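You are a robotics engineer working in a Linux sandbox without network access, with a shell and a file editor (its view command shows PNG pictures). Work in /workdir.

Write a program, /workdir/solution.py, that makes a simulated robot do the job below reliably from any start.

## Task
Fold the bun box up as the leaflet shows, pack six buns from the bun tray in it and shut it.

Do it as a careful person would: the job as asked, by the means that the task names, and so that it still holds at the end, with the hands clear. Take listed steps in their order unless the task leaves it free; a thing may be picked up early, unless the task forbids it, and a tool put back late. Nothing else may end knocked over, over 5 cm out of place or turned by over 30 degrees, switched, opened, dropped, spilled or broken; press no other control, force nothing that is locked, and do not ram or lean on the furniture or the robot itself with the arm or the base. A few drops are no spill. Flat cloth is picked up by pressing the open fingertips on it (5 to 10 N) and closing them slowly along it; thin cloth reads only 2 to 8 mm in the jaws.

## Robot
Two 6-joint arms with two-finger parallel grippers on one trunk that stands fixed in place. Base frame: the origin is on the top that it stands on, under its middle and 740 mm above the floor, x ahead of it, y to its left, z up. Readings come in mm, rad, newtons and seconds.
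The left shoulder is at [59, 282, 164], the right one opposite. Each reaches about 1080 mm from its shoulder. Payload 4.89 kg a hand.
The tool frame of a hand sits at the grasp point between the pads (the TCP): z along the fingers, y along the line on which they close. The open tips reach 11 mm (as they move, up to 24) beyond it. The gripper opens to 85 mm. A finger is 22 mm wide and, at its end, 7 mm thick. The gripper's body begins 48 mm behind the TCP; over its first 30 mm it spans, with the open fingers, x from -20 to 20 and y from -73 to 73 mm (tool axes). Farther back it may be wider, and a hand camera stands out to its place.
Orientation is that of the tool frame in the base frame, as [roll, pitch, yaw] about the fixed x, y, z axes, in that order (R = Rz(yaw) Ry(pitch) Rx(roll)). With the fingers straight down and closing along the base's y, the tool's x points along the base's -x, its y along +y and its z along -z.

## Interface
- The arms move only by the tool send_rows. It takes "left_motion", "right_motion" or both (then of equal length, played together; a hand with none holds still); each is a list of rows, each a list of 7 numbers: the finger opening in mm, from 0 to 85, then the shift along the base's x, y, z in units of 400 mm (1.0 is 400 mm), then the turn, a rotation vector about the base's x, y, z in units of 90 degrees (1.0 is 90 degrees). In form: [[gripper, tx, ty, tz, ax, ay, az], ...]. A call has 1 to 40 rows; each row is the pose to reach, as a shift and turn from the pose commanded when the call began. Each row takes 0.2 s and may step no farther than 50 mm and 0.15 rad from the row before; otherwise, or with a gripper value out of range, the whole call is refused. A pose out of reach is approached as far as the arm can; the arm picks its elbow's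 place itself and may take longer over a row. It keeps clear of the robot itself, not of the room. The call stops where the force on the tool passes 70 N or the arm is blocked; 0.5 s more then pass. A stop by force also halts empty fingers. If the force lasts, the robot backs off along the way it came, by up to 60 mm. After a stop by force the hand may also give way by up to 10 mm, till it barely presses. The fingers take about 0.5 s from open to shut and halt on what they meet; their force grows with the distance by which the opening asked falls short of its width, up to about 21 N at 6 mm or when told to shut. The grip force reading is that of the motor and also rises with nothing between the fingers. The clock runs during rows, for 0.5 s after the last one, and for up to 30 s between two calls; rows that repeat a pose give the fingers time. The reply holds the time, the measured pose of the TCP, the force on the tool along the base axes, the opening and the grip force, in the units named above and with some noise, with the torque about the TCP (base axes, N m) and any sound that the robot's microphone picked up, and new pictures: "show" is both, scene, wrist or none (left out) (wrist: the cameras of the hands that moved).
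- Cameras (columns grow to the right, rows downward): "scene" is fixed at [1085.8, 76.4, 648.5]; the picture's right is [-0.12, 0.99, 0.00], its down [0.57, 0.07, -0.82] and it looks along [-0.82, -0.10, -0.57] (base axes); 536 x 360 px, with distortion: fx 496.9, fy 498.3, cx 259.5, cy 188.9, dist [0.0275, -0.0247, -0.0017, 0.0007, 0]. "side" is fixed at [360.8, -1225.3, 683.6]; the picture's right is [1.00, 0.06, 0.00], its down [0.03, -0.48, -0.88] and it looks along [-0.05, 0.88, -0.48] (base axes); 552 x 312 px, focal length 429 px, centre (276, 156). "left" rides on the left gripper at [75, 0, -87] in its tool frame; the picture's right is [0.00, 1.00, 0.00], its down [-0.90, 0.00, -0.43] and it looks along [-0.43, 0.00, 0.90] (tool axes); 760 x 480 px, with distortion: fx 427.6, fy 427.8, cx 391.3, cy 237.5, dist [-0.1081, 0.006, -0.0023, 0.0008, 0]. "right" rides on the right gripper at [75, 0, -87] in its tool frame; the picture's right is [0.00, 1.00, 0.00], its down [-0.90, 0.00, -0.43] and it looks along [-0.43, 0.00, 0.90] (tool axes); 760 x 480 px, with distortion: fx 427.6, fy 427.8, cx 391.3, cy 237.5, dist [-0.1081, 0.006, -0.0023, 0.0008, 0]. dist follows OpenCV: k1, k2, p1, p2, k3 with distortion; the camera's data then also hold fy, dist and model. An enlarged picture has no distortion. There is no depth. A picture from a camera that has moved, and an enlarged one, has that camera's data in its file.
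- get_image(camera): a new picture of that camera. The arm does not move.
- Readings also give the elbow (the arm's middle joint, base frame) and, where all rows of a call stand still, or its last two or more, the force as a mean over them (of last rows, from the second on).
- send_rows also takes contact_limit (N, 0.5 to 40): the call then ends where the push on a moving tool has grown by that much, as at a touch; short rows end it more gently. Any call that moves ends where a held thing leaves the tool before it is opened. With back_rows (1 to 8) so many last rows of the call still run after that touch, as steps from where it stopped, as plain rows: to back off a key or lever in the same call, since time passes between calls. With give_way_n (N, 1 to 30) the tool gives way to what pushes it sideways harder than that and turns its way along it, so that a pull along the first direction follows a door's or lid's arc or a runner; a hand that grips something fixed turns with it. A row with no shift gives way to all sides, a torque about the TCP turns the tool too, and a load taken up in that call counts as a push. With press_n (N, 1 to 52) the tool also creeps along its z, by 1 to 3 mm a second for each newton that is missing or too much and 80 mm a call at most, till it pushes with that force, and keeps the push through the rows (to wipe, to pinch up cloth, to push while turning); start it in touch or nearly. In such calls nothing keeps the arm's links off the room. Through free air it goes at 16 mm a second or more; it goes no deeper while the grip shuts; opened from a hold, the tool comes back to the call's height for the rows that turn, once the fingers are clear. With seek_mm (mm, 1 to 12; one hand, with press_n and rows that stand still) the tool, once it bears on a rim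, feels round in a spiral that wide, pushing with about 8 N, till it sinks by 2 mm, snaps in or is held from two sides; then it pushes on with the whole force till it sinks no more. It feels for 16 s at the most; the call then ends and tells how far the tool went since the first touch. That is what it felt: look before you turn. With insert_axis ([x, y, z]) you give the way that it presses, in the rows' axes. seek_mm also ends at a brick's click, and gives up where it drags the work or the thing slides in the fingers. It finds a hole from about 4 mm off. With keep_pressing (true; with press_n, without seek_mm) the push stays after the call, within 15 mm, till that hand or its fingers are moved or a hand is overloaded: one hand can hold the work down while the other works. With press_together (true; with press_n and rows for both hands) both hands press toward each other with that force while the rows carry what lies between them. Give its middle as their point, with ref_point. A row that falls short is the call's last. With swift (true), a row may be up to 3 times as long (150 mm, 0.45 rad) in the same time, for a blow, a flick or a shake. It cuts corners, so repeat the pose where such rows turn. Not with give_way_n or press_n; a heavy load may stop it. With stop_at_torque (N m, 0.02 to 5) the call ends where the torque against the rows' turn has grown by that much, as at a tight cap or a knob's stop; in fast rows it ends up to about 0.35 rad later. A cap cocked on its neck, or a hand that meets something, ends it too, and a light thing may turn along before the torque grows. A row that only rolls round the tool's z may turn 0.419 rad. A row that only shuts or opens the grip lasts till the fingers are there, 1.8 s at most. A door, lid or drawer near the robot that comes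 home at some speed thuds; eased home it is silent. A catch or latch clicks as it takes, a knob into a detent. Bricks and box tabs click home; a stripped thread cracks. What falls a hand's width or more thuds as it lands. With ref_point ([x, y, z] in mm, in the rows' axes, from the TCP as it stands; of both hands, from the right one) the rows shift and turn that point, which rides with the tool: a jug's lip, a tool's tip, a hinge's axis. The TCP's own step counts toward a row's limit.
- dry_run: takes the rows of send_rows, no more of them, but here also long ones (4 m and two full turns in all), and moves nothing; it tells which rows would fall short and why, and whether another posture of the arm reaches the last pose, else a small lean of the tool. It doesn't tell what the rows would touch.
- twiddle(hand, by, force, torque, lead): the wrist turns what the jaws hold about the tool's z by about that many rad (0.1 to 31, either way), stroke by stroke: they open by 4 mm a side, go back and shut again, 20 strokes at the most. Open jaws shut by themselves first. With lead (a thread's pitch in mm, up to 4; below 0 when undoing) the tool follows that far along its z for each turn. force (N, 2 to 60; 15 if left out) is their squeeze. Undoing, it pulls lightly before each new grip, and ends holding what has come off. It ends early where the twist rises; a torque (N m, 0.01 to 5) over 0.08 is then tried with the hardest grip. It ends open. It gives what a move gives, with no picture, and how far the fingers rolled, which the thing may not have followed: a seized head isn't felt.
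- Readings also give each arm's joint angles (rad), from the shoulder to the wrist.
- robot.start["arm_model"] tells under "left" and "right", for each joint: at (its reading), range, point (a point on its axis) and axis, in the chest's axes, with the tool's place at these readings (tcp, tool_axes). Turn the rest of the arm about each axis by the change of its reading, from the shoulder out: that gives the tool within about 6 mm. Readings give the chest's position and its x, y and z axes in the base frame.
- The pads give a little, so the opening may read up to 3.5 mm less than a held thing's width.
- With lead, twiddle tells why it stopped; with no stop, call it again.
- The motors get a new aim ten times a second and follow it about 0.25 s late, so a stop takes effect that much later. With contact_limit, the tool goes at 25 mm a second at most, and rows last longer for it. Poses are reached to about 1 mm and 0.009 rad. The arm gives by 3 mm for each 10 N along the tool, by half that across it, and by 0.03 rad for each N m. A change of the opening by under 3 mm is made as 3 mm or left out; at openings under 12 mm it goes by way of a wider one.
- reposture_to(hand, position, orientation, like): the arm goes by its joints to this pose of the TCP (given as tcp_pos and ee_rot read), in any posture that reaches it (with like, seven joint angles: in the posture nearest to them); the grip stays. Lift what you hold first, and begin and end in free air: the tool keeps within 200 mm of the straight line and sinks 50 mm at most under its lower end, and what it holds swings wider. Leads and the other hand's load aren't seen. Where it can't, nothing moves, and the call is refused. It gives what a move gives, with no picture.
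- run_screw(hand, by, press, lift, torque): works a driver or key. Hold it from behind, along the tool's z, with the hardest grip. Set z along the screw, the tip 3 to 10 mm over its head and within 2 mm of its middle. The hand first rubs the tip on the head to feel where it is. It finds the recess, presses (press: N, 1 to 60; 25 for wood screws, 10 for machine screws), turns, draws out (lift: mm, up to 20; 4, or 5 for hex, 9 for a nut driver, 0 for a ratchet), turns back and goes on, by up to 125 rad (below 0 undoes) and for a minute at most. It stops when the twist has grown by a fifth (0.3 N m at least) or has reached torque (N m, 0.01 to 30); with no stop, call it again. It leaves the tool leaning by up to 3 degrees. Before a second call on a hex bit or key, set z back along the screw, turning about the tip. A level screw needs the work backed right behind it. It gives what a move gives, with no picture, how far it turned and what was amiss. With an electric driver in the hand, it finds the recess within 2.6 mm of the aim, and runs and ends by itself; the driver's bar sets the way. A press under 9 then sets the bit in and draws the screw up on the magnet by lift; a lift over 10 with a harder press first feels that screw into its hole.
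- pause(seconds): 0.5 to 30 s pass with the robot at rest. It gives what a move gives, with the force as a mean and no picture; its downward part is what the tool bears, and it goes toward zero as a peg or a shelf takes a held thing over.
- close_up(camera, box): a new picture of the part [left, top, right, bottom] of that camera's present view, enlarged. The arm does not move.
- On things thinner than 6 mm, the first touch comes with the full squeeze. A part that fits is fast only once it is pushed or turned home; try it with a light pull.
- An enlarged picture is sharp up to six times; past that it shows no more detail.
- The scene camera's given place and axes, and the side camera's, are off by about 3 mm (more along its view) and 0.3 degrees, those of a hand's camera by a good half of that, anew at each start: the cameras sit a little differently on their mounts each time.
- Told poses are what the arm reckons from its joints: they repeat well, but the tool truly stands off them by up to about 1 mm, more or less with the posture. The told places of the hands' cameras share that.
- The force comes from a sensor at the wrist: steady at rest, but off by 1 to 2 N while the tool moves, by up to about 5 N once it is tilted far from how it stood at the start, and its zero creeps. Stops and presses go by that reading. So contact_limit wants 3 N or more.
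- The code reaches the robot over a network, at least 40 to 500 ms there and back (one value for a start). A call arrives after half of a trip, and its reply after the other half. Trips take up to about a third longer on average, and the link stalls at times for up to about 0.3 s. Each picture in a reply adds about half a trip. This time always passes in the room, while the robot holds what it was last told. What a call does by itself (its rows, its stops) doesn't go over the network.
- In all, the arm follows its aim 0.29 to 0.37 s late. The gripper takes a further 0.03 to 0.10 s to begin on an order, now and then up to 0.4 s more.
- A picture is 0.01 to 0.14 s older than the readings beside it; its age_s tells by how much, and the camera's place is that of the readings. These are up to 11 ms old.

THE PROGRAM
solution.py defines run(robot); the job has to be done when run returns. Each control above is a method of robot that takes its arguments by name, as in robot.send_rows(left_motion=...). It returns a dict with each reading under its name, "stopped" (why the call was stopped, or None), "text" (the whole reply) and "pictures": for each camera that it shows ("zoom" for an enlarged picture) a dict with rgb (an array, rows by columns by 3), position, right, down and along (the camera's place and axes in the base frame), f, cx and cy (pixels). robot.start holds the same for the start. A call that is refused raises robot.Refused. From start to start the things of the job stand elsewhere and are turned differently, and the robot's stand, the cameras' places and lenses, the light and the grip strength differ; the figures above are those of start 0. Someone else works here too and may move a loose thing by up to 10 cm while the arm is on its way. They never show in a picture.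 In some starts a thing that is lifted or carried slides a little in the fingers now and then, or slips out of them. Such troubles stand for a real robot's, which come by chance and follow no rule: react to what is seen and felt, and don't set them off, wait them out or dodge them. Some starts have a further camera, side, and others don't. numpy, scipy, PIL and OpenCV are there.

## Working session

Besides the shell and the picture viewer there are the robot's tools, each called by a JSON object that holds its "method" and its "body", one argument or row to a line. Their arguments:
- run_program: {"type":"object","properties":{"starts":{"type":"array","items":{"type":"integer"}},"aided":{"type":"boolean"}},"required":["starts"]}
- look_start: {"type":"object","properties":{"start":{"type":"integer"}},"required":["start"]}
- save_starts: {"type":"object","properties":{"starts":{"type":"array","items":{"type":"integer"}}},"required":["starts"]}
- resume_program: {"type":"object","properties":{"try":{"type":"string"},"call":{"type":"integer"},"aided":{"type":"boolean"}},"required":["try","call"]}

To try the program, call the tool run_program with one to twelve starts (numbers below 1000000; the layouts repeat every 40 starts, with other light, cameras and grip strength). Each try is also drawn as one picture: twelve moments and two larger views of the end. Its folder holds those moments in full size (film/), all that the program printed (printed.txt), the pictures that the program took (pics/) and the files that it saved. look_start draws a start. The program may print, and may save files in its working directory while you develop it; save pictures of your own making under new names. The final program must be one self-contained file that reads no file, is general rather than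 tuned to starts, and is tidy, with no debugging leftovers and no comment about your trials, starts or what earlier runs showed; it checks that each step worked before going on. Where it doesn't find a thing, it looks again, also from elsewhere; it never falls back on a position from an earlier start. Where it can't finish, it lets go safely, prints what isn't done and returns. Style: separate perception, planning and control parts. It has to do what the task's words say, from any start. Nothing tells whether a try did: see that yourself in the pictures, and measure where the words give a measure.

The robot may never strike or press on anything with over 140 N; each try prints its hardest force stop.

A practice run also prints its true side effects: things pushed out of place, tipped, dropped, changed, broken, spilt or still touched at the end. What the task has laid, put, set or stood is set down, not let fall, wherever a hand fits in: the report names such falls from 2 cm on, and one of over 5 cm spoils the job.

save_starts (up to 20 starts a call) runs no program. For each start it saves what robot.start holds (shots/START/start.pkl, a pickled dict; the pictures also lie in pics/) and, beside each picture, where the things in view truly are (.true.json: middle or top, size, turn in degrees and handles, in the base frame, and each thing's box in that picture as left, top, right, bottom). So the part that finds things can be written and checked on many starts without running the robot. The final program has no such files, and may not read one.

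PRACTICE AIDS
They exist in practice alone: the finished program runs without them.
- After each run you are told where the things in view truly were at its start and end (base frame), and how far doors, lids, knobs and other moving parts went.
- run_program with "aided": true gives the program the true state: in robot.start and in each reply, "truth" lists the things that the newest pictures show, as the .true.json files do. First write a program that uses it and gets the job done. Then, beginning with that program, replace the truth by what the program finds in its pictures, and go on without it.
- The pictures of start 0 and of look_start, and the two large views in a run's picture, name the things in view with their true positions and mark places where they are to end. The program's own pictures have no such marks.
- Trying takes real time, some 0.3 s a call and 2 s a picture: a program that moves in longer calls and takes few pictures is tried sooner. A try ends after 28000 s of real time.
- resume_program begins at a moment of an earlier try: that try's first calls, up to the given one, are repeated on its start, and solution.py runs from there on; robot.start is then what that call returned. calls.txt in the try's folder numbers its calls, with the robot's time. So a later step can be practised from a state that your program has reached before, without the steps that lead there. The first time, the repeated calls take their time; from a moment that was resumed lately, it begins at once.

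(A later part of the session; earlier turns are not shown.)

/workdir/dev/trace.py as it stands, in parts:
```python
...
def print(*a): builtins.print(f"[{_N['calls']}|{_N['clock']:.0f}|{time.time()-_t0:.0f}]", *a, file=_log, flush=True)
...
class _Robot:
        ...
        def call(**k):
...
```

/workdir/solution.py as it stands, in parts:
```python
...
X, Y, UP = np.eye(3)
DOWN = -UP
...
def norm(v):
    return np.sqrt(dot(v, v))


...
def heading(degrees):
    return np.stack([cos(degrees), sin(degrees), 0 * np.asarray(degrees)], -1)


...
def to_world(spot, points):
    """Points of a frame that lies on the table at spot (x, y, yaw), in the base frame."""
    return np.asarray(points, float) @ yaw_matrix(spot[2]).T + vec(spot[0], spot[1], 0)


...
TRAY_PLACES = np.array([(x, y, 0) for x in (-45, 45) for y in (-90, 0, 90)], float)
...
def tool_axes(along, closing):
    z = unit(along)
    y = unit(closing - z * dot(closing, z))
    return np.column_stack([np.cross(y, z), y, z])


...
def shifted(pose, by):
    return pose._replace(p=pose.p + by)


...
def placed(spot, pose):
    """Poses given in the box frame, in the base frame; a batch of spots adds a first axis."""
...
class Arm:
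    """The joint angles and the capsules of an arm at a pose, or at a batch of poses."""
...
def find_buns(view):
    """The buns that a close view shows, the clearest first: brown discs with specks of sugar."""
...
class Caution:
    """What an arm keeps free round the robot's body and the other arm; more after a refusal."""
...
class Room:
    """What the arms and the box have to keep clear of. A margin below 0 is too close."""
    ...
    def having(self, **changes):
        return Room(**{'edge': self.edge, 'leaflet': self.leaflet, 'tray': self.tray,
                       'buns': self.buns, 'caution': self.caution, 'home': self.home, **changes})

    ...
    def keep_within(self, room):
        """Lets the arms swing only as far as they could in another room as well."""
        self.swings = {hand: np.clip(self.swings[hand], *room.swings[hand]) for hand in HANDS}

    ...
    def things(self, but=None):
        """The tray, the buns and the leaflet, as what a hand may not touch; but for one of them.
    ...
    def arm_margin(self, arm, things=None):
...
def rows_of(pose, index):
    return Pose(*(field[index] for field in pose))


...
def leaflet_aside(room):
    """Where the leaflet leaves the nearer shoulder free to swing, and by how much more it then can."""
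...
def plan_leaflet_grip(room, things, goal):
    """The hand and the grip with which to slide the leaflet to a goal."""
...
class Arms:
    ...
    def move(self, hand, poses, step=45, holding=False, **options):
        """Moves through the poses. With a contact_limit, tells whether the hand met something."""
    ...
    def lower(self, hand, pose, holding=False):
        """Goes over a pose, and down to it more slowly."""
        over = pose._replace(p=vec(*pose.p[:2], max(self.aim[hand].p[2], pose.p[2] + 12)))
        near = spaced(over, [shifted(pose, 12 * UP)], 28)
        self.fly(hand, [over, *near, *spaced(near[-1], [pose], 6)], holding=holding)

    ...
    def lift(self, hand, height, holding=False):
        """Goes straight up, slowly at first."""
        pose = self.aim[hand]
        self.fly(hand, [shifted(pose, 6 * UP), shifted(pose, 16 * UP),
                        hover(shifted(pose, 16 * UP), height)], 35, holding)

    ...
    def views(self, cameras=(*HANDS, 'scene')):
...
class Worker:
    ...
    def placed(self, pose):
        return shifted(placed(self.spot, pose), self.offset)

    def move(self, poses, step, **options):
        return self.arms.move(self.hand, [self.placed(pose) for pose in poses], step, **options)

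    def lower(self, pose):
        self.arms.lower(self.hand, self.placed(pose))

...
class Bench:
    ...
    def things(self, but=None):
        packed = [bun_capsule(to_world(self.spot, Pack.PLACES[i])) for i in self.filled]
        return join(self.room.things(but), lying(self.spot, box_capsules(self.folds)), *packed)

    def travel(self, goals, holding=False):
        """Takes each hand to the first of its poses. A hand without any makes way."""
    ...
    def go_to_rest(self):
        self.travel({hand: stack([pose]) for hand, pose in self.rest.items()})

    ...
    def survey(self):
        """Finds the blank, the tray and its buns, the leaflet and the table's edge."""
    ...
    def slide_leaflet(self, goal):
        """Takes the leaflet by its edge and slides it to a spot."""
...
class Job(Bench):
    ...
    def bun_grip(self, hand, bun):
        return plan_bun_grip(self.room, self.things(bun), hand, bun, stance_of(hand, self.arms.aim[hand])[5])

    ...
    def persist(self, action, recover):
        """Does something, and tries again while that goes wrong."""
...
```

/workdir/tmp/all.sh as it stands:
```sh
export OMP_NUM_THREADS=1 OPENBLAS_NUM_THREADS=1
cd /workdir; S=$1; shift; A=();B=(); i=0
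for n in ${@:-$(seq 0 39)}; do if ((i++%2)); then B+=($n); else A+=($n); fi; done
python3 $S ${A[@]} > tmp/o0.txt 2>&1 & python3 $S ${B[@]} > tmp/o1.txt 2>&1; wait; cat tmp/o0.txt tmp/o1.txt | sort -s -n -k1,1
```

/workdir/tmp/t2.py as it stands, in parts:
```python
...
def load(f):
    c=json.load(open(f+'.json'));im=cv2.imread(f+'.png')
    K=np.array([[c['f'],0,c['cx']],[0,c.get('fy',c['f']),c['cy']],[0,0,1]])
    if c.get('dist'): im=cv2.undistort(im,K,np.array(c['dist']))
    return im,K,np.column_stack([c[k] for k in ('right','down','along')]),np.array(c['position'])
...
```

```bash
cd /workdir && cat > tmp/lg5.py <<'E'
exec(open('/workdir/tmp/P.py').read())
W=pickle.load(open('/workdir/tmp/worlds.pkl','rb'))
for n in map(int,sys.argv[1:]):
    w=W[n];room=Room(w['edge'],w['leaflet'],w['tray'],list(to_world(w['tray'],TRAY_PLACES)),Caution())
    goal,gain=leaflet_aside(room)
    if gain<8: continue
    there=room.having(leaflet=goal);room.keep_within(there);things=room.things(room.board)
    try:
        t=time.time();h,g=plan_leaflet_grip(room,things,goal,Counter())
        m=min(each.arm_margin(Arm(h,placed(each.leaflet,g.poses)),things).min() for each in(room,there))
        print(n,h,g.slant,g.down.p.round(),(g.down.R[:,2]*100).round(),round(g.cost),'margin',round(float(m)),f'{time.time()-t:.1f}s')
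    except NoRoom: print(n,'none')
E
sed -i '1a import time' tmp/lg5.py; bash tmp/all.sh tmp/lg5.py 0 1 5 7 9 11 12 14 16 19 24 28 34 38
cat > dev/e30.py <<'E'

def _exp(robot):
    job = Job(robot); job.survey(); A = job.arms
    goal, gain = leaflet_aside(job.room)
    forced = {(299, 81): 135, (381, 45): 15, (413, 75): -135, (499, 48): -165, (469, 247): -135}
    special = sum(any(norm(b[:2] - k) < 9 for b in job.room.buns) for k in forced) >= 2
    if gain > 8 and not special:
        try:
            job.persist(lambda: job.slide_leaflet(goal), job.find_leaflet)
            job.persist(lambda: job.slide_leaflet(job.room.home), job.find_leaflet)
        except Trouble as t: print('Giving up', t)
    V = [(17, 47, 1), (13.5, 47, 1), (17, 47, 0), (13.5, 47, 0), (10, 47, 0), (17, 44, 0), (13.5, 44, 1), (10, 44, 0), (13.5, 44, 0)]
    for n, bun in enumerate(job.room.buns[:6 if special else 4]):
        hand = next((h for h in ('right', 'left') if job.bun_grip(h, bun)), None)
        if not hand: continue
        poses = job.bun_grip(hand, bun)
        for k, yaw in forced.items():
            if special and norm(bun[:2] - k) < 9: poses = poses._replace(R=np.array([tool_axes(DOWN, heading(yaw))] * 2))
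        try: job.travel({hand: poses})
        except Trouble as t: print('skip', t); continue
        found = [e for e in find_buns(*A.views([hand])) if norm(e - bun) < 20]
        if not found: continue
        grip = shifted(rows_of(poses, 1), found[0] - bun)
        A.lower(hand, shifted(grip, 24 * UP))
        for i, (z, gap, slow) in enumerate(V):
            at = shifted(grip, (z - 13.5) * UP + grip.R[:, 1] * 2 * (-1) ** i + grip.R[:, 0] * 2 * (i % 3 - 1))
            A.move(hand, [at], 5)
            rows = [at._replace(gap=g) for g in ([58, 58, 54, 54, 50, 50, gap, gap] if slow else [gap] * 3)]
            out = []
            for part in (rows, [at._replace(gap=gap)] * 2):
                _, st = A.call(hand, part); r = A.reply
                out.append(f"{r[hand+'_finger_gap']}/{r[hand+'_finger_force']}/{r[hand+'_force'][2]}" + '!' * bool(st))
            print('BUNX', n, hand, z, gap, slow, *out)
            A.grip(hand, float(grip.gap))
        A.lift(hand, 130)
    job.go_to_rest()
_run = _exp
E
./mk src/*.py dev/trace.py dev/e30.py; python3 -m py_compile solution.py
```

```text
0 right 35 [-179.  139.  262.] [ 57. -38. -72.] 24 margin 15 1.4s
1 right 35 [-179.  139.  262.] [ 57. -38. -72.] 24 margin 14 1.1s
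5 right 45 [-122.  134.  263.] [ 71. -13. -69.] 49 margin 17 1.2s
7 right -20 [143. 128. 265.] [-34.   5. -94.] 72 margin 12 1.1s
9 right 35 [-149.  129.  264.] [ 57.   4. -82.] 82 margin -5 1.2s
11 right 20 [-203.  131.  265.] [ 34.  -7. -94.] 51 margin 12 1.0s
12 right 20 [-203.  133.  265.] [ 34. -18. -92.] 33 margin 16 0.9s
14 right 20 [-188.  133.  265.] [ 34. -18. -92.] 32 margin 17 0.9s
16 right 35 [-179.  129.  264.] [ 57.   4. -82.] 84 margin 15 1.1s
19 right 35 [-134.  136.  264.] [ 57. -25. -78.] 28 margin 16 1.4s
24 right 45 [-167.  134.  263.] [ 71. -13. -69.] 51 margin 13 1.1s
28 right 35 [-134.  136.  264.] [ 57. -25. -78.] 28 margin 17 1.3s
34 right 20 [-203.  136.  264.] [ 34. -29. -89.] 21 margin 18 1.1s
38 right 35 [-194.  136.  264.] [ 57. -25. -78.] 31 margin 13 1.1s
```

{"method": "run_program", "body": {
  "starts": [244,261,245,251,259,268,254,256,249,247,241,264],
  "aided": true
}}

```text
start 244: the program ran to its end; ended at 398 s after 263 calls; force stops 0; side effects: bun broken; picture: runs/061_start244/film.png
truly, at the start (base frame, mm): bun box middle [113.0, -94.0, 2.0], turned 51.0 degrees; bun middle [335.0, 164.0, 18.0], turned -114.0 degrees; bun box inside top [112.0, -93.0, 3.0], turned 51.0 degrees; bun middle [500.0, 92.0, 18.0], turned 154.0 degrees; bun middle [299.0, 81.0, 18.0], turned -47.0 degrees; bun middle [464.0, 9.0, 18.0], turned -139.0 degrees; bun middle [381.0, 45.0, 18.0], turned 87.0 degrees; bun middle [417.0, 128.0, 18.0], turned 20.0 degrees; bun tray middle [399.0, 87.0, 6.0], turned -114.0 degrees; spelt name plate middle [753.0, 583.0, 28.0], turned 45.0 degrees; bun box right front ear middle [269.0, -60.0, 2.0], turned to -0.0 degrees (shut 90.0, open 0.0); wheat name plate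 middle [714.0, 622.0, 28.0], turned 45.0 degrees
truly, at the end (base frame, mm): bun box middle [113.0, -94.0, 2.0], turned 51.0 degrees; bun middle [334.0, 167.0, 18.0], turned -105.0 degrees; bun box inside top [112.0, -93.0, 3.0], turned 51.0 degrees; bun middle [499.0, 94.0, 18.0], turned 165.0 degrees; bun middle [296.0, 84.0, 18.0], turned -55.0 degrees; bun middle [463.0, 11.0, 18.0], turned -135.0 degrees; bun middle [383.0, 45.0, 18.0], turned 90.0 degrees; bun middle [416.0, 132.0, 18.0], turned 15.0 degrees; bun tray middle [399.0, 87.0, 6.0], turned -114.0 degrees; bun box right front ear middle [269.0, -60.0, 2.0], turned to -0.0 degrees (shut 90.0, open 0.0); wheat name plate middle [714.0, 622.0, 28.0], turned 45.0 degrees
truly, parts that move: bun box right front ear turns from 90 (shut) to 0 (open) degrees: -0 at the start, -0 to -0 on the way, -0 at the end; bun box inner wall turns from 90 (shut) to 0 (open) degrees: -0 at the start, -0 to -0 on the way, -0 at the end; bun box wall top turns from 90 (shut) to 0 (open) degrees: -0 at the start, -0 to -0 on the way, -0 at the end; bun box front wall turns from 90 (shut) to 0 (open) degrees: -0 at the start, -0 to -0 on the way, -0 at the end; bun box right side turns from 90 (shut) to 0 (open) degrees: 0 at the start, 0 to 0 on the way, 0 at the end; bun box right back ear turns from 90 (shut) to 0 (open) degrees: 0 at the start, 0 to 0 on the way, 0 at the end; bun box back wall turns from 90 (shut) to 0 (open) degrees: -0 at the start, -0 to -0 on the way, -0 at the end; bun box right lid wing turns from 90 (shut) to 0 (open) degrees: 0 at the start, 0 to 0 on the way, 0 at the end

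start 261: the program ran to its end; ended at 485 s after 263 calls; force stops 0; side effects: none; picture: runs/061_start261/film.png
truly, at the start (base frame, mm): bun box middle [267.0, -155.0, 2.0], turned 34.0 degrees; bun middle [499.0, 47.0, 18.0], turned 49.0 degrees; bun box inside top [266.0, -154.0, 3.0], turned 34.0 degrees; bun middle [526.0, 133.0, 18.0], turned -177.0 degrees; bun middle [441.0, 161.0, 18.0], turned 116.0 degrees; bun middle [468.0, 246.0, 18.0], turned -110.0 degrees; bun middle [554.0, 219.0, 18.0], turned -43.0 degrees; bun middle [413.0, 75.0, 18.0], turned -18.0 degrees; bun box right front ear middle [426.0, -168.0, 2.0], turned to -0.0 degrees (shut 90.0, open 0.0); bun tray middle [483.0, 147.0, 6.0], turned -18.0 degrees; bun box right side middle [370.0, -85.0, 2.0], turned to 0.0 degrees (shut 90.0, open 0.0); bun box inner wall middle [355.0, -285.0, 2.0], turned to -0.0 degrees (shut 90.0, open 0.0); bun box wall top middle [339.0, -262.0, 2.0], turned to -0.0 degrees (shut 90.0, open 0.0); bun box front wall middle [323.0, -238.0, 2.0], turned to -0.0 degrees (shut 90.0, open 0.0); bun box right back ear middle [314.0, -3.0, 2.0], turned to 0.0 degrees (shut 90.0, open 0.0); bun box back wall middle [211.0, -73.0, 2.0], turned to -0.0 degrees (shut 90.0, open 0.0)
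truly, at the end (base frame, mm): bun box middle [267.0, -155.0, 2.0], turned 34.0 degrees; bun middle [530.0, 206.0, 18.0], turned -46.0 degrees; bun box inside top [266.0, -154.0, 3.0], turned 34.0 degrees; bun middle [527.0, 135.0, 18.0], turned -165.0 degrees; bun middle [440.0, 160.0, 18.0], turned 120.0 degrees; bun middle [469.0, 247.0, 18.0], turned -120.0 degrees; bun middle [413.0, 76.0, 18.0], turned -30.0 degrees; bun middle [497.0, 48.0, 18.0], turned 60.0 degrees; bun box right front ear middle [426.0, -168.0, 2.0], turned to -0.0 degrees (shut 90.0, open 0.0); bun tray middle [484.0, 147.0, 6.0], turned -18.0 degrees; bun box right side middle [370.0, -85.0, 2.0], turned to 0.0 degrees (shut 90.0, open 0.0); bun box inner wall middle [355.0, -285.0, 2.0], turned to -0.0 degrees (shut 90.0, open 0.0); bun box wall top middle [339.0, -262.0, 2.0], turned to -0.0 degrees (shut 90.0, open 0.0); bun box front wall middle [323.0, -238.0, 2.0], turned to -0.0 degrees (shut 90.0, open 0.0); bun box right back ear middle [314.0, -3.0, 2.0], turned to 0.0 degrees (shut 90.0, open 0.0); bun box back wall middle [211.0, -73.0, 2.0], turned to -0.0 degrees (shut 90.0, open 0.0)
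truly, parts that move: bun box right front ear turns from 90 (shut) to 0 (open) degrees: -0 at the start, -0 to -0 on the way, -0 at the end; bun box right side turns from 90 (shut) to 0 (open) degrees: 0 at the start, 0 to 0 on the way, 0 at the end; bun box inner wall turns from 90 (shut) to 0 (open) degrees: -0 at the start, -0 to -0 on the way, -0 at the end; bun box wall top turns from 90 (shut) to 0 (open) degrees: -0 at the start, -0 to -0 on the way, -0 at the end; bun box front wall turns from 90 (shut) to 0 (open) degrees: -0 at the start, -0 to -0 on the way, -0 at the end; bun box right back ear turns from 90 (shut) to 0 (open) degrees: 0 at the start, 0 to 0 on the way, 0 at the end; bun box back wall turns from 90 (shut) to 0 (open) degrees: -0 at the start, -0 to -0 on the way, -0 at the end; bun box right lid wing turns from 90 (shut) to 0 (open) degrees: 0 at the start, 0 to 0 on the way, 0 at the end

start 245: the program ran to its end; ended at 430 s after 249 calls; force stops 0; side effects: bun broken; picture: runs/061_start245/film.png
truly, at the start (base frame, mm): bun box middle [143.0, -253.0, 2.0], turned 41.0 degrees; bun middle [267.0, 19.0, 18.0], turned -15.0 degrees; bun box inside top [142.0, -252.0, 3.0], turned 41.0 degrees; bun middle [315.0, 193.0, 18.0], turned -107.0 degrees; bun middle [402.0, 169.0, 18.0], turned -40.0 degrees; bun middle [291.0, 106.0, 18.0], turned 119.0 degrees; bun middle [354.0, -5.0, 18.0], turned 52.0 degrees; bun middle [378.0, 82.0, 18.0], turned -174.0 degrees; bun tray middle [334.0, 94.0, 6.0], turned -15.0 degrees
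truly, at the end (base frame, mm): bun box middle [143.0, -253.0, 2.0], turned 41.0 degrees; bun middle [372.0, 75.0, 18.0], turned -180.0 degrees; bun box inside top [142.0, -252.0, 3.0], turned 41.0 degrees; bun middle [314.0, 194.0, 18.0], turned -115.0 degrees; bun middle [401.0, 170.0, 18.0], turned -30.0 degrees; bun middle [291.0, 106.0, 18.0], turned 119.0 degrees; bun middle [352.0, -3.0, 18.0], turned 60.0 degrees; bun middle [267.0, 19.0, 18.0], turned -15.0 degrees; bun tray middle [334.0, 94.0, 6.0], turned -15.0 degrees
truly, parts that move: bun box right front ear turns from 90 (shut) to 0 (open) degrees: -0 at the start, -0 to -0 on the way, -0 at the end; bun box left lid wing turns from 90 (shut) to 0 (open) degrees: 0 at the start, 0 to 0 on the way, 0 at the end; bun box left back ear turns from 90 (shut) to 0 (open) degrees: 0 at the start, 0 to 0 on the way, 0 at the end; bun box lid turns from 90 (shut) to 0 (open) degrees: -0 at the start, -0 to -0 on the way, -0 at the end; bun box lid flap turns from 90 (shut) to 0 (open) degrees: 0 at the start, 0 to 0 on the way, 0 at the end; bun box back wall turns from 90 (shut) to 0 (open) degrees: -0 at the start, -0 to -0 on the way, -0 at the end; bun box left side turns from 90 (shut) to 0 (open) degrees: 0 at the start, 0 to 0 on the way, 0 at the end; bun box right lid wing turns from 90 (shut) to 0 (open) degrees: 0 at the start, 0 to 0 on the way, 0 at the end

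start 251: the program ran to its end; ended at 496 s after 243 calls; force stops 0; side effects: none; picture: runs/061_start251/film.png
truly, at the start (base frame, mm): bun box middle [60.0, -200.0, 2.0], turned 25.0 degrees; bun middle [320.0, 51.0, 18.0], turned 111.0 degrees; bun box inside top [59.0, -198.0, 3.0], turned 25.0 degrees; bun middle [403.0, 17.0, 18.0], turned 178.0 degrees; bun middle [285.0, -32.0, 18.0], turned -23.0 degrees; bun middle [437.0, 100.0, 18.0], turned -48.0 degrees; bun middle [354.0, 134.0, 18.0], turned -115.0 degrees; bun middle [368.0, -67.0, 18.0], turned 44.0 degrees; bun tray middle [361.0, 34.0, 6.0], turned -23.0 degrees; bun box right front ear middle [215.0, -239.0, 2.0], turned to -0.0 degrees (shut 90.0, open 0.0)
truly, at the end (base frame, mm): bun box middle [60.0, -200.0, 2.0], turned 25.0 degrees; bun middle [320.0, 51.0, 18.0], turned 111.0 degrees; bun box inside top [59.0, -198.0, 3.0], turned 25.0 degrees; bun middle [404.0, 17.0, 18.0], turned 173.0 degrees; bun middle [285.0, -32.0, 18.0], turned -23.0 degrees; bun middle [436.0, 101.0, 18.0], turned -45.0 degrees; bun middle [354.0, 135.0, 18.0], turned -120.0 degrees; bun middle [368.0, -67.0, 18.0], turned 45.0 degrees; bun tray middle [361.0, 34.0, 6.0], turned -23.0 degrees; bun box right front ear middle [215.0, -239.0, 2.0], turned to -0.0 degrees (shut 90.0, open 0.0)
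truly, parts that move: bun box right front ear turns from 90 (shut) to 0 (open) degrees: -0 at the start, -0 to -0 on the way, -0 at the end; bun box inner wall turns from 90 (shut) to 0 (open) degrees: -0 at the start, -0 to -0 on the way, -0 at the end; bun box right side turns from 90 (shut) to 0 (open) degrees: 0 at the start, 0 to 0 on the way, 0 at the end; bun box wall top turns from 90 (shut) to 0 (open) degrees: -0 at the start, -0 to -0 on the way, -0 at the end; bun box front wall turns from 90 (shut) to 0 (open) degrees: -0 at the start, -0 to -0 on the way, -0 at the end; bun box left back ear turns from 90 (shut) to 0 (open) degrees: 0 at the start, 0 to 0 on the way, 0 at the end; bun box left lid wing turns from 90 (shut) to 0 (open) degrees: 0 at the start, 0 to 0 on the way, 0 at the end; bun box left side turns from 90 (shut) to 0 (open) degrees: 0 at the start, 0 to 0 on the way, 0 at the end

start 259: the program ran to its end; ended at 416 s after 245 calls; force stops 0; side effects: none; picture: runs/061_start259/film.png
truly, at the start (base frame, mm): bun box middle [110.0, -208.0, 2.0], turned 22.0 degrees; bun middle [440.0, 197.0, 18.0], turned 176.0 degrees; bun box inside top [109.0, -207.0, 3.0], turned 22.0 degrees; bun middle [298.0, 53.0, 18.0], turned 17.0 degrees; bun middle [383.0, 83.0, 18.0], turned -117.0 degrees; bun middle [354.0, 168.0, 18.0], turned -50.0 degrees; bun middle [469.0, 112.0, 18.0], turned 109.0 degrees; bun middle [269.0, 139.0, 18.0], turned 84.0 degrees; bun tray middle [369.0, 125.0, 6.0], turned 109.0 degrees; bun box right front ear middle [262.0, -255.0, 2.0], turned to -0.0 degrees (shut 90.0, open 0.0); bun box right side middle [225.0, -162.0, 2.0], turned to 0.0 degrees (shut 90.0, open 0.0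); spelt name plate middle [753.0, 583.0, 28.0], turned 45.0 degrees; bun box right back ear middle [189.0, -70.0, 2.0], turned to 0.0 degrees (shut 90.0, open 0.0); wheat name plate middle [714.0, 622.0, 28.0], turned 45.0 degrees
truly, at the end (base frame, mm): bun box middle [110.0, -208.0, 2.0], turned 22.0 degrees; bun middle [440.0, 197.0, 18.0], turned -180.0 degrees; bun box inside top [109.0, -207.0, 3.0], turned 22.0 degrees; bun middle [298.0, 54.0, 18.0], turned 21.0 degrees; bun middle [382.0, 82.0, 18.0], turned -120.0 degrees; bun middle [354.0, 168.0, 18.0], turned -50.0 degrees; bun middle [468.0, 114.0, 18.0], turned 118.0 degrees; bun middle [269.0, 139.0, 18.0], turned 84.0 degrees; bun tray middle [369.0, 125.0, 6.0], turned 109.0 degrees; bun box right front ear middle [262.0, -255.0, 2.0], turned to -0.0 degrees (shut 90.0, open 0.0); bun box right side middle [225.0, -162.0, 2.0], turned to 0.0 degrees (shut 90.0, open 0.0); bun box right back ear middle [189.0, -70.0, 2.0], turned to 0.0 degrees (shut 90.0, open 0.0)
truly, parts that move: bun box right front ear turns from 90 (shut) to 0 (open) degrees: -0 at the start, -0 to -0 on the way, -0 at the end; bun box right side turns from 90 (shut) to 0 (open) degrees: 0 at the start, 0 to 0 on the way, 0 at the end; bun box right back ear turns from 90 (shut) to 0 (open) degrees: 0 at the start, 0 to 0 on the way, 0 at the end; bun box front wall turns from 90 (shut) to 0 (open) degrees: -0 at the start, -0 to -0 on the way, -0 at the end; bun box right lid wing turns from 90 (shut) to 0 (open) degrees: 0 at the start, 0 to 0 on the way, 0 at the end; bun box wall top turns from 90 (shut) to 0 (open) degrees: -0 at the start, -0 to -0 on the way, -0 at the end; bun box inner wall turns from 90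 (shut) to 0 (open) degrees: -0 at the start, -0 to -0 on the way, -0 at the end; bun box left back ear turns from 90 (shut) to 0 (open) degrees: 0 at the start, 0 to 0 on the way, 0 at the end

start 268: the program ran to its end; ended at 378 s after 241 calls; force stops 0; side effects: bun broken; picture: runs/061_start268/film.png
truly, at the start (base frame, mm): bun box middle [91.0, -153.0, 2.0], turned 22.0 degrees; bun middle [317.0, 31.0, 18.0], turned 5.0 degrees; bun box inside top [90.0, -151.0, 3.0], turned 22.0 degrees; bun middle [391.0, 218.0, 18.0], turned -20.0 degrees; bun middle [302.0, 210.0, 18.0], turned -87.0 degrees; bun middle [399.0, 129.0, 18.0], turned -154.0 degrees; bun middle [407.0, 39.0, 18.0], turned 72.0 degrees; bun middle [309.0, 121.0, 18.0], turned 139.0 degrees; spelt name plate middle [753.0, 583.0, 28.0], turned 45.0 degrees; wheat name plate middle [714.0, 622.0, 28.0], turned 45.0 degrees; rye starter jar middle [661.0, 675.0, 49.0], turned 45.0 degrees; rye name plate middle [824.0, 654.0, 28.0], turned 45.0 degrees; bun tray middle [354.0, 125.0, 6.0], turned 5.0 degrees; barley name plate middle [785.0, 693.0, 28.0], turned 45.0 degrees; parts board middle [700.0, 707.0, 10.0], turned 45.0 degrees; wheat starter jar middle [594.0, 742.0, 49.0], turned 45.0 degrees
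truly, at the end (base frame, mm): bun box middle [91.0, -153.0, 2.0], turned 22.0 degrees; bun middle [316.0, 32.0, 18.0], turned 15.0 degrees; bun box inside top [90.0, -151.0, 3.0], turned 22.0 degrees; bun middle [391.0, 218.0, 18.0], turned -20.0 degrees; bun middle [300.0, 212.0, 18.0], turned -75.0 degrees; bun middle [399.0, 129.0, 18.0], turned -154.0 degrees; bun middle [408.0, 42.0, 18.0], turned 75.0 degrees; bun middle [309.0, 122.0, 18.0], turned 135.0 degrees; spelt name plate middle [753.0, 583.0, 28.0], turned 45.0 degrees; wheat name plate middle [714.0, 622.0, 28.0], turned 45.0 degrees; rye starter jar middle [661.0, 675.0, 49.0], turned 45.0 degrees; rye name plate middle [824.0, 654.0, 28.0], turned 45.0 degrees; bun tray middle [354.0, 125.0, 6.0], turned 5.0 degrees; barley name plate middle [785.0, 693.0, 28.0], turned 45.0 degrees; parts board middle [700.0, 707.0, 10.0], turned 45.0 degrees; wheat starter jar middle [594.0, 742.0, 49.0], turned 45.0 degrees
truly, parts that move: bun box right front ear turns from 90 (shut) to 0 (open) degrees: -0 at the start, -0 to -0 on the way, -0 at the end; bun box right side turns from 90 (shut) to 0 (open) degrees: 0 at the start, 0 to 0 on the way, 0 at the end; bun box left back ear turns from 90 (shut) to 0 (open) degrees: 0 at the start, 0 to 0 on the way, 0 at the end; bun box left side turns from 90 (shut) to 0 (open) degrees: 0 at the start, 0 to 0 on the way, 0 at the end; bun box left lid wing turns from 90 (shut) to 0 (open) degrees: 0 at the start, 0 to 0 on the way, 0 at the end; bun box left front ear turns from 90 (shut) to 0 (open) degrees: -0 at the start, -0 to -0 on the way, -0 at the end; bun box back wall turns from 90 (shut) to 0 (open) degrees: -0 at the start, -0 to -0 on the way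, -0 at the end; bun box right back ear turns from 90 (shut) to 0 (open) degrees: 0 at the start, 0 to 0 on the way, 0 at the end

start 254: the program ran to its end; ended at 398 s after 243 calls; force stops 0; side effects: none; picture: runs/061_start254/film.png
truly, at the start (base frame, mm): bun box middle [153.0, -260.0, 2.0], turned 53.0 degrees; bun middle [361.0, -27.0, 18.0], turned 33.0 degrees; bun box inside top [152.0, -259.0, 3.0], turned 53.0 degrees; bun middle [386.0, 97.0, 18.0], turned -126.0 degrees; bun middle [311.0, 48.0, 18.0], turned 167.0 degrees; bun middle [262.0, 123.0, 18.0], turned -59.0 degrees; bun middle [337.0, 173.0, 18.0], turned 8.0 degrees; bun middle [436.0, 22.0, 18.0], turned 100.0 degrees; bun tray middle [349.0, 73.0, 6.0], turned 33.0 degrees; bun box right front ear middle [308.0, -221.0, 2.0], turned to -0.0 degrees (shut 90.0, open 0.0); bun box inner wall middle [278.0, -354.0, 2.0], turned to -0.0 degrees (shut 90.0, open 0.0)
truly, at the end (base frame, mm): bun box middle [153.0, -260.0, 2.0], turned 53.0 degrees; bun middle [361.0, -23.0, 18.0], turned 41.0 degrees; bun box inside top [152.0, -259.0, 3.0], turned 53.0 degrees; bun middle [387.0, 97.0, 18.0], turned -126.0 degrees; bun middle [312.0, 51.0, 18.0], turned 165.0 degrees; bun middle [262.0, 128.0, 18.0], turned -61.0 degrees; bun middle [337.0, 173.0, 18.0], turned 8.0 degrees; bun middle [439.0, 26.0, 18.0], turned 90.0 degrees; bun tray middle [349.0, 73.0, 6.0], turned 33.0 degrees; bun box right front ear middle [308.0, -221.0, 2.0], turned to -0.0 degrees (shut 90.0, open 0.0); bun box inner wall middle [278.0, -354.0, 2.0], turned to -0.0 degrees (shut 90.0, open 0.0)
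truly, parts that move: bun box right front ear turns from 90 (shut) to 0 (open) degrees: -0 at the start, -0 to -0 on the way, -0 at the end; bun box inner wall turns from 90 (shut) to 0 (open) degrees: -0 at the start, -0 to -0 on the way, -0 at the end; bun box wall top turns from 90 (shut) to 0 (open) degrees: -0 at the start, -0 to -0 on the way, -0 at the end; bun box front wall turns from 90 (shut) to 0 (open) degrees: -0 at the start, -0 to -0 on the way, -0 at the end; bun box left lid wing turns from 90 (shut) to 0 (open) degrees: 0 at the start, 0 to 0 on the way, 0 at the end; bun box lid flap turns from 90 (shut) to 0 (open) degrees: 0 at the start, 0 to 0 on the way, 0 at the end; bun box lid turns from 90 (shut) to 0 (open) degrees: -0 at the start, -0 to -0 on the way, -0 at the end; bun box left back ear turns from 90 (shut) to 0 (open) degrees: 0 at the start, 0 to 0 on the way, 0 at the end

start 256: the program ran to its end; ended at 455 s after 243 calls; force stops 0; side effects: none; picture: runs/061_start256/film.png
truly, at the start (base frame, mm): bun box middle [18.0, -211.0, 2.0], turned 33.0 degrees; bun middle [253.0, -13.0, 18.0], turned 46.0 degrees; bun box inside top [17.0, -210.0, 3.0], turned 33.0 degrees; bun middle [374.0, 121.0, 18.0], turned 138.0 degrees; bun middle [307.0, 181.0, 18.0], turned -155.0 degrees; bun middle [314.0, 54.0, 18.0], turned -88.0 degrees; bun middle [187.0, 48.0, 18.0], turned 113.0 degrees; bun middle [247.0, 114.0, 18.0], turned -21.0 degrees; bun tray middle [280.0, 84.0, 6.0], turned 138.0 degrees
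truly, at the end (base frame, mm): bun box middle [18.0, -211.0, 2.0], turned 33.0 degrees; bun middle [253.0, -11.0, 18.0], turned 47.0 degrees; bun box inside top [17.0, -210.0, 3.0], turned 33.0 degrees; bun middle [374.0, 123.0, 18.0], turned 148.0 degrees; bun middle [307.0, 183.0, 18.0], turned -150.0 degrees; bun middle [268.0, 59.0, 18.0], turned -92.0 degrees; bun middle [187.0, 48.0, 18.0], turned 113.0 degrees; bun middle [247.0, 114.0, 18.0], turned -21.0 degrees; bun tray middle [280.0, 84.0, 6.0], turned 138.0 degrees
truly, parts that move: bun box right front ear turns from 90 (shut) to 0 (open) degrees: -0 at the start, -0 to -0 on the way, -0 at the end; bun box right back ear turns from 90 (shut) to 0 (open) degrees: 0 at the start, 0 to 0 on the way, 0 at the end; bun box back wall turns from 90 (shut) to 0 (open) degrees: -0 at the start, -0 to -0 on the way, -0 at the end; bun box right side turns from 90 (shut) to 0 (open) degrees: 0 at the start, 0 to 0 on the way, 0 at the end; bun box right lid wing turns from 90 (shut) to 0 (open) degrees: 0 at the start, 0 to 0 on the way, 0 at the end; bun box lid turns from 90 (shut) to 0 (open) degrees: 0 at the start, 0 to 0 on the way, 0 at the end; bun box left back ear turns from 90 (shut) to 0 (open) degrees: 0 at the start, 0 to 0 on the way, 0 at the end; bun box front wall turns from 90 (shut) to 0 (open) degrees: -0 at the start, -0 to -0 on the way, -0 at the end

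start 249: the program ran to its end; ended at 464 s after 245 calls; force stops 0; side effects: none; picture: runs/061_start249/film.png
truly, at the start (base frame, mm): bun box middle [84.0, -156.0, 2.0], turned 51.0 degrees; bun middle [474.0, 163.0, 18.0], turned -47.0 degrees; bun box inside top [82.0, -155.0, 3.0], turned 51.0 degrees; bun middle [406.0, -4.0, 18.0], turned 45.0 degrees; bun middle [357.0, 114.0, 18.0], turned 112.0 degrees; bun middle [391.0, 197.0, 18.0], turned -114.0 degrees; bun middle [323.0, 30.0, 18.0], turned -22.0 degrees; bun middle [440.0, 80.0, 18.0], turned 179.0 degrees; bun tray middle [399.0, 97.0, 6.0], turned -22.0 degrees; bun box right front ear middle [239.0, -121.0, 2.0], turned to -0.0 degrees (shut 90.0, open 0.0); spelt name plate middle [753.0, 583.0, 28.0], turned 45.0 degrees; wheat name plate middle [714.0, 622.0, 28.0], turned 45.0 degrees; bun box inner wall middle [206.0, -254.0, 2.0], turned to -0.0 degrees (shut 90.0, open 0.0); rye starter jar middle [661.0, 675.0, 49.0], turned 45.0 degrees; bun box wall top middle [184.0, -236.0, 2.0], turned to -0.0 degrees (shut 90.0, open 0.0)
truly, at the end (base frame, mm): bun box middle [84.0, -156.0, 2.0], turned 51.0 degrees; bun middle [471.0, 165.0, 18.0], turned -45.0 degrees; bun box inside top [82.0, -155.0, 3.0], turned 51.0 degrees; bun middle [405.0, 1.0, 18.0], turned 45.0 degrees; bun middle [357.0, 114.0, 18.0], turned 112.0 degrees; bun middle [390.0, 200.0, 18.0], turned -120.0 degrees; bun middle [323.0, 30.0, 18.0], turned -22.0 degrees; bun middle [440.0, 83.0, 18.0], turned 179.0 degrees; bun tray middle [399.0, 97.0, 6.0], turned -22.0 degrees; bun box right front ear middle [239.0, -121.0, 2.0], turned to -0.0 degrees (shut 90.0, open 0.0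); spelt name plate middle [753.0, 583.0, 28.0], turned 45.0 degrees; wheat name plate middle [714.0, 622.0, 28.0], turned 45.0 degrees; rye starter jar middle [661.0, 675.0, 49.0], turned 45.0 degrees; bun box inner wall middle [206.0, -254.0, 2.0], turned to -0.0 degrees (shut 90.0, open 0.0); bun box wall top middle [184.0, -236.0, 2.0], turned to -0.0 degrees (shut 90.0, open 0.0)
truly, parts that move: bun box right front ear turns from 90 (shut) to 0 (open) degrees: -0 at the start, -0 to -0 on the way, -0 at the end; bun box inner wall turns from 90 (shut) to 0 (open) degrees: -0 at the start, -0 to -0 on the way, -0 at the end; bun box wall top turns from 90 (shut) to 0 (open) degrees: -0 at the start, -0 to -0 on the way, -0 at the end; bun box front wall turns from 90 (shut) to 0 (open) degrees: -0 at the start, -0 to -0 on the way, -0 at the end; bun box right side turns from 90 (shut) to 0 (open) degrees: 0 at the start, 0 to 0 on the way, 0 at the end; bun box left lid wing turns from 90 (shut) to 0 (open) degrees: 0 at the start, 0 to 0 on the way, 0 at the end; bun box left back ear turns from 90 (shut) to 0 (open) degrees: 0 at the start, 0 to 0 on the way, 0 at the end; bun box lid flap turns from 90 (shut) to 0 (open) degrees: 0 at the start, 0 to 0 on the way, 0 at the end

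start 247: the program ran to its end; ended at 572 s after 338 calls; force stops 0; side effects: none; picture: runs/061_start247/film.png
truly, at the start (base frame, mm): bun box middle [225.0, -55.0, 2.0], turned 27.0 degrees; bun middle [529.0, 257.0, 18.0], turned 172.0 degrees; bun box inside top [224.0, -53.0, 3.0], turned 27.0 degrees; bun middle [516.0, 168.0, 18.0], turned -54.0 degrees; bun middle [440.0, 270.0, 18.0], turned -121.0 degrees; bun middle [503.0, 79.0, 18.0], turned 80.0 degrees; bun middle [427.0, 181.0, 18.0], turned 13.0 degrees; bun middle [414.0, 92.0, 18.0], turned 147.0 degrees; bun box right front ear middle [381.0, -87.0, 2.0], turned to -0.0 degrees (shut 90.0, open 0.0); bun tray middle [472.0, 175.0, 6.0], turned 172.0 degrees; bun box right side middle [335.0, 2.0, 2.0], turned to 0.0 degrees (shut 90.0, open 0.0); bun box inner wall middle [297.0, -195.0, 2.0], turned to -0.0 degrees (shut 90.0, open 0.0); bun box wall top middle [284.0, -169.0, 2.0], turned to -0.0 degrees (shut 90.0, open 0.0); bun box front wall middle [270.0, -144.0, 2.0], turned to -0.0 degrees (shut 90.0, open 0.0); bun box right lid wing middle [235.0, 173.0, 2.0], turned to 0.0 degrees (shut 90.0, open 0.0)
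truly, at the end (base frame, mm): bun box middle [225.0, -55.0, 2.0], turned 27.0 degrees; bun middle [528.0, 259.0, 18.0], turned 165.0 degrees; bun box inside top [224.0, -53.0, 3.0], turned 27.0 degrees; bun middle [514.0, 170.0, 18.0], turned -45.0 degrees; bun middle [440.0, 270.0, 18.0], turned -120.0 degrees; bun middle [503.0, 81.0, 18.0], turned 75.0 degrees; bun middle [427.0, 181.0, 18.0], turned 13.0 degrees; bun middle [414.0, 92.0, 18.0], turned 147.0 degrees; bun box right front ear middle [381.0, -87.0, 2.0], turned to -0.0 degrees (shut 90.0, open 0.0); bun tray middle [472.0, 175.0, 6.0], turned 172.0 degrees; bun box right side middle [335.0, 2.0, 2.0], turned to 0.0 degrees (shut 90.0, open 0.0); bun box inner wall middle [297.0, -195.0, 2.0], turned to -0.0 degrees (shut 90.0, open 0.0); bun box wall top middle [284.0, -169.0, 2.0], turned to -0.0 degrees (shut 90.0, open 0.0); bun box front wall middle [270.0, -144.0, 2.0], turned to -0.0 degrees (shut 90.0, open 0.0); bun box right lid wing middle [235.0, 173.0, 2.0], turned to 0.0 degrees (shut 90.0, open 0.0)
truly, parts that move: bun box right front ear turns from 90 (shut) to 0 (open) degrees: -0 at the start, -0 to -0 on the way, -0 at the end; bun box right side turns from 90 (shut) to 0 (open) degrees: 0 at the start, 0 to 0 on the way, 0 at the end; bun box inner wall turns from 90 (shut) to 0 (open) degrees: -0 at the start, -0 to -0 on the way, -0 at the end; bun box wall top turns from 90 (shut) to 0 (open) degrees: -0 at the start, -0 to -0 on the way, -0 at the end; bun box front wall turns from 90 (shut) to 0 (open) degrees: -0 at the start, -0 to -0 on the way, -0 at the end; bun box right lid wing turns from 90 (shut) to 0 (open) degrees: 0 at the start, 0 to 0 on the way, 0 at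 the end; bun box right back ear turns from 90 (shut) to 0 (open) degrees: 0 at the start, 0 to 0 on the way, 0 at the end; bun box left back ear turns from 90 (shut) to 0 (open) degrees: 0 at the start, 0 to 0 on the way, 0 at the end

start 241: the program ran to its end; ended at 403 s after 243 calls; force stops 0; side effects: none; picture: runs/061_start241/film.png
truly, at the start (base frame, mm): bun box middle [35.0, -210.0, 2.0], turned 32.0 degrees; bun middle [234.0, 199.0, 18.0], turned -121.0 degrees; bun box inside top [34.0, -208.0, 3.0], turned 32.0 degrees; bun middle [225.0, -2.0, 18.0], turned 38.0 degrees; bun middle [269.0, 77.0, 18.0], turned 172.0 degrees; bun middle [146.0, 42.0, 18.0], turned -29.0 degrees; bun middle [312.0, 156.0, 18.0], turned -54.0 degrees; bun middle [190.0, 121.0, 18.0], turned 105.0 degrees
truly, at the end (base frame, mm): bun box middle [35.0, -210.0, 2.0], turned 32.0 degrees; bun middle [233.0, 201.0, 18.0], turned -125.0 degrees; bun box inside top [34.0, -208.0, 3.0], turned 32.0 degrees; bun middle [223.0, 0.0, 18.0], turned 45.0 degrees; bun middle [269.0, 78.0, 18.0], turned 165.0 degrees; bun middle [146.0, 42.0, 18.0], turned -29.0 degrees; bun middle [312.0, 157.0, 18.0], turned -45.0 degrees; bun middle [190.0, 121.0, 18.0], turned 105.0 degrees
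truly, parts that move: bun box right front ear turns from 90 (shut) to 0 (open) degrees: -0 at the start, -0 to -0 on the way, -0 at the end; bun box right back ear turns from 90 (shut) to 0 (open) degrees: 0 at the start, 0 to 0 on the way, 0 at the end; bun box back wall turns from 90 (shut) to 0 (open) degrees: -0 at the start, -0 to -0 on the way, -0 at the end; bun box right side turns from 90 (shut) to 0 (open) degrees: 0 at the start, 0 to 0 on the way, 0 at the end; bun box right lid wing turns from 90 (shut) to 0 (open) degrees: 0 at the start, 0 to 0 on the way, 0 at the end; bun box lid turns from 90 (shut) to 0 (open) degrees: 0 at the start, 0 to 0 on the way, 0 at the end; bun box left back ear turns from 90 (shut) to 0 (open) degrees: 0 at the start, 0 to 0 on the way, 0 at the end; bun box lid flap turns from 90 (shut) to 0 (open) degrees: 0 at the start, 0 to 0 on the way, 0 at the end

start 264: the program ran to its end; ended at 454 s after 241 calls; force stops 0; side effects: bun broken; picture: runs/061_start264/film.png
truly, at the start (base frame, mm): bun box middle [85.0, -190.0, 2.0], turned 17.0 degrees; bun middle [259.0, 72.0, 18.0], turned -12.0 degrees; bun box inside top [85.0, -189.0, 3.0], turned 17.0 degrees; bun middle [418.0, 196.0, 18.0], turned -171.0 degrees; bun middle [436.0, 107.0, 18.0], turned -104.0 degrees; bun middle [330.0, 178.0, 18.0], turned 55.0 degrees; bun middle [348.0, 90.0, 18.0], turned 122.0 degrees; bun middle [242.0, 160.0, 18.0], turned -79.0 degrees; spelt name plate middle [753.0, 583.0, 28.0], turned 45.0 degrees; wheat name plate middle [714.0, 622.0, 28.0], turned 45.0 degrees; rye starter jar middle [661.0, 675.0, 49.0], turned 45.0 degrees; rye name plate middle [824.0, 654.0, 28.0], turned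 45.0 degrees; barley name plate middle [785.0, 693.0, 28.0], turned 45.0 degrees; parts board middle [700.0, 707.0, 10.0], turned 45.0 degrees
truly, at the end (base frame, mm): bun box middle [85.0, -190.0, 2.0], turned 17.0 degrees; bun middle [259.0, 72.0, 18.0], turned -1.0 degrees; bun box inside top [85.0, -189.0, 3.0], turned 17.0 degrees; bun middle [419.0, 195.0, 18.0], turned 180.0 degrees; bun middle [435.0, 108.0, 18.0], turned -103.0 degrees; bun middle [330.0, 178.0, 18.0], turned 55.0 degrees; bun middle [347.0, 90.0, 18.0], turned 120.0 degrees; bun middle [242.0, 160.0, 18.0], turned -79.0 degrees; spelt name plate middle [753.0, 583.0, 28.0], turned 45.0 degrees; wheat name plate middle [714.0, 622.0, 28.0], turned 45.0 degrees; rye starter jar middle [661.0, 675.0, 49.0], turned 45.0 degrees; rye name plate middle [824.0, 654.0, 28.0], turned 45.0 degrees; parts board middle [700.0, 707.0, 10.0], turned 45.0 degrees
truly, parts that move: bun box right front ear turns from 90 (shut) to 0 (open) degrees: -0 at the start, -0 to -0 on the way, -0 at the end; bun box left back ear turns from 90 (shut) to 0 (open) degrees: 0 at the start, 0 to 0 on the way, 0 at the end; bun box left lid wing turns from 90 (shut) to 0 (open) degrees: 0 at the start, 0 to 0 on the way, 0 at the end; bun box left side turns from 90 (shut) to 0 (open) degrees: 0 at the start, 0 to 0 on the way, 0 at the end; bun box right side turns from 90 (shut) to 0 (open) degrees: 0 at the start, 0 to 0 on the way, 0 at the end; bun box inner wall turns from 90 (shut) to 0 (open) degrees: -0 at the start, -0 to -0 on the way, -0 at the end; bun box wall top turns from 90 (shut) to 0 (open) degrees: -0 at the start, -0 to -0 on the way, -0 at the end; bun box front wall turns from 90 (shut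) to 0 (open) degrees: -0 at the start, -0 to -0 on the way, -0 at the end
```

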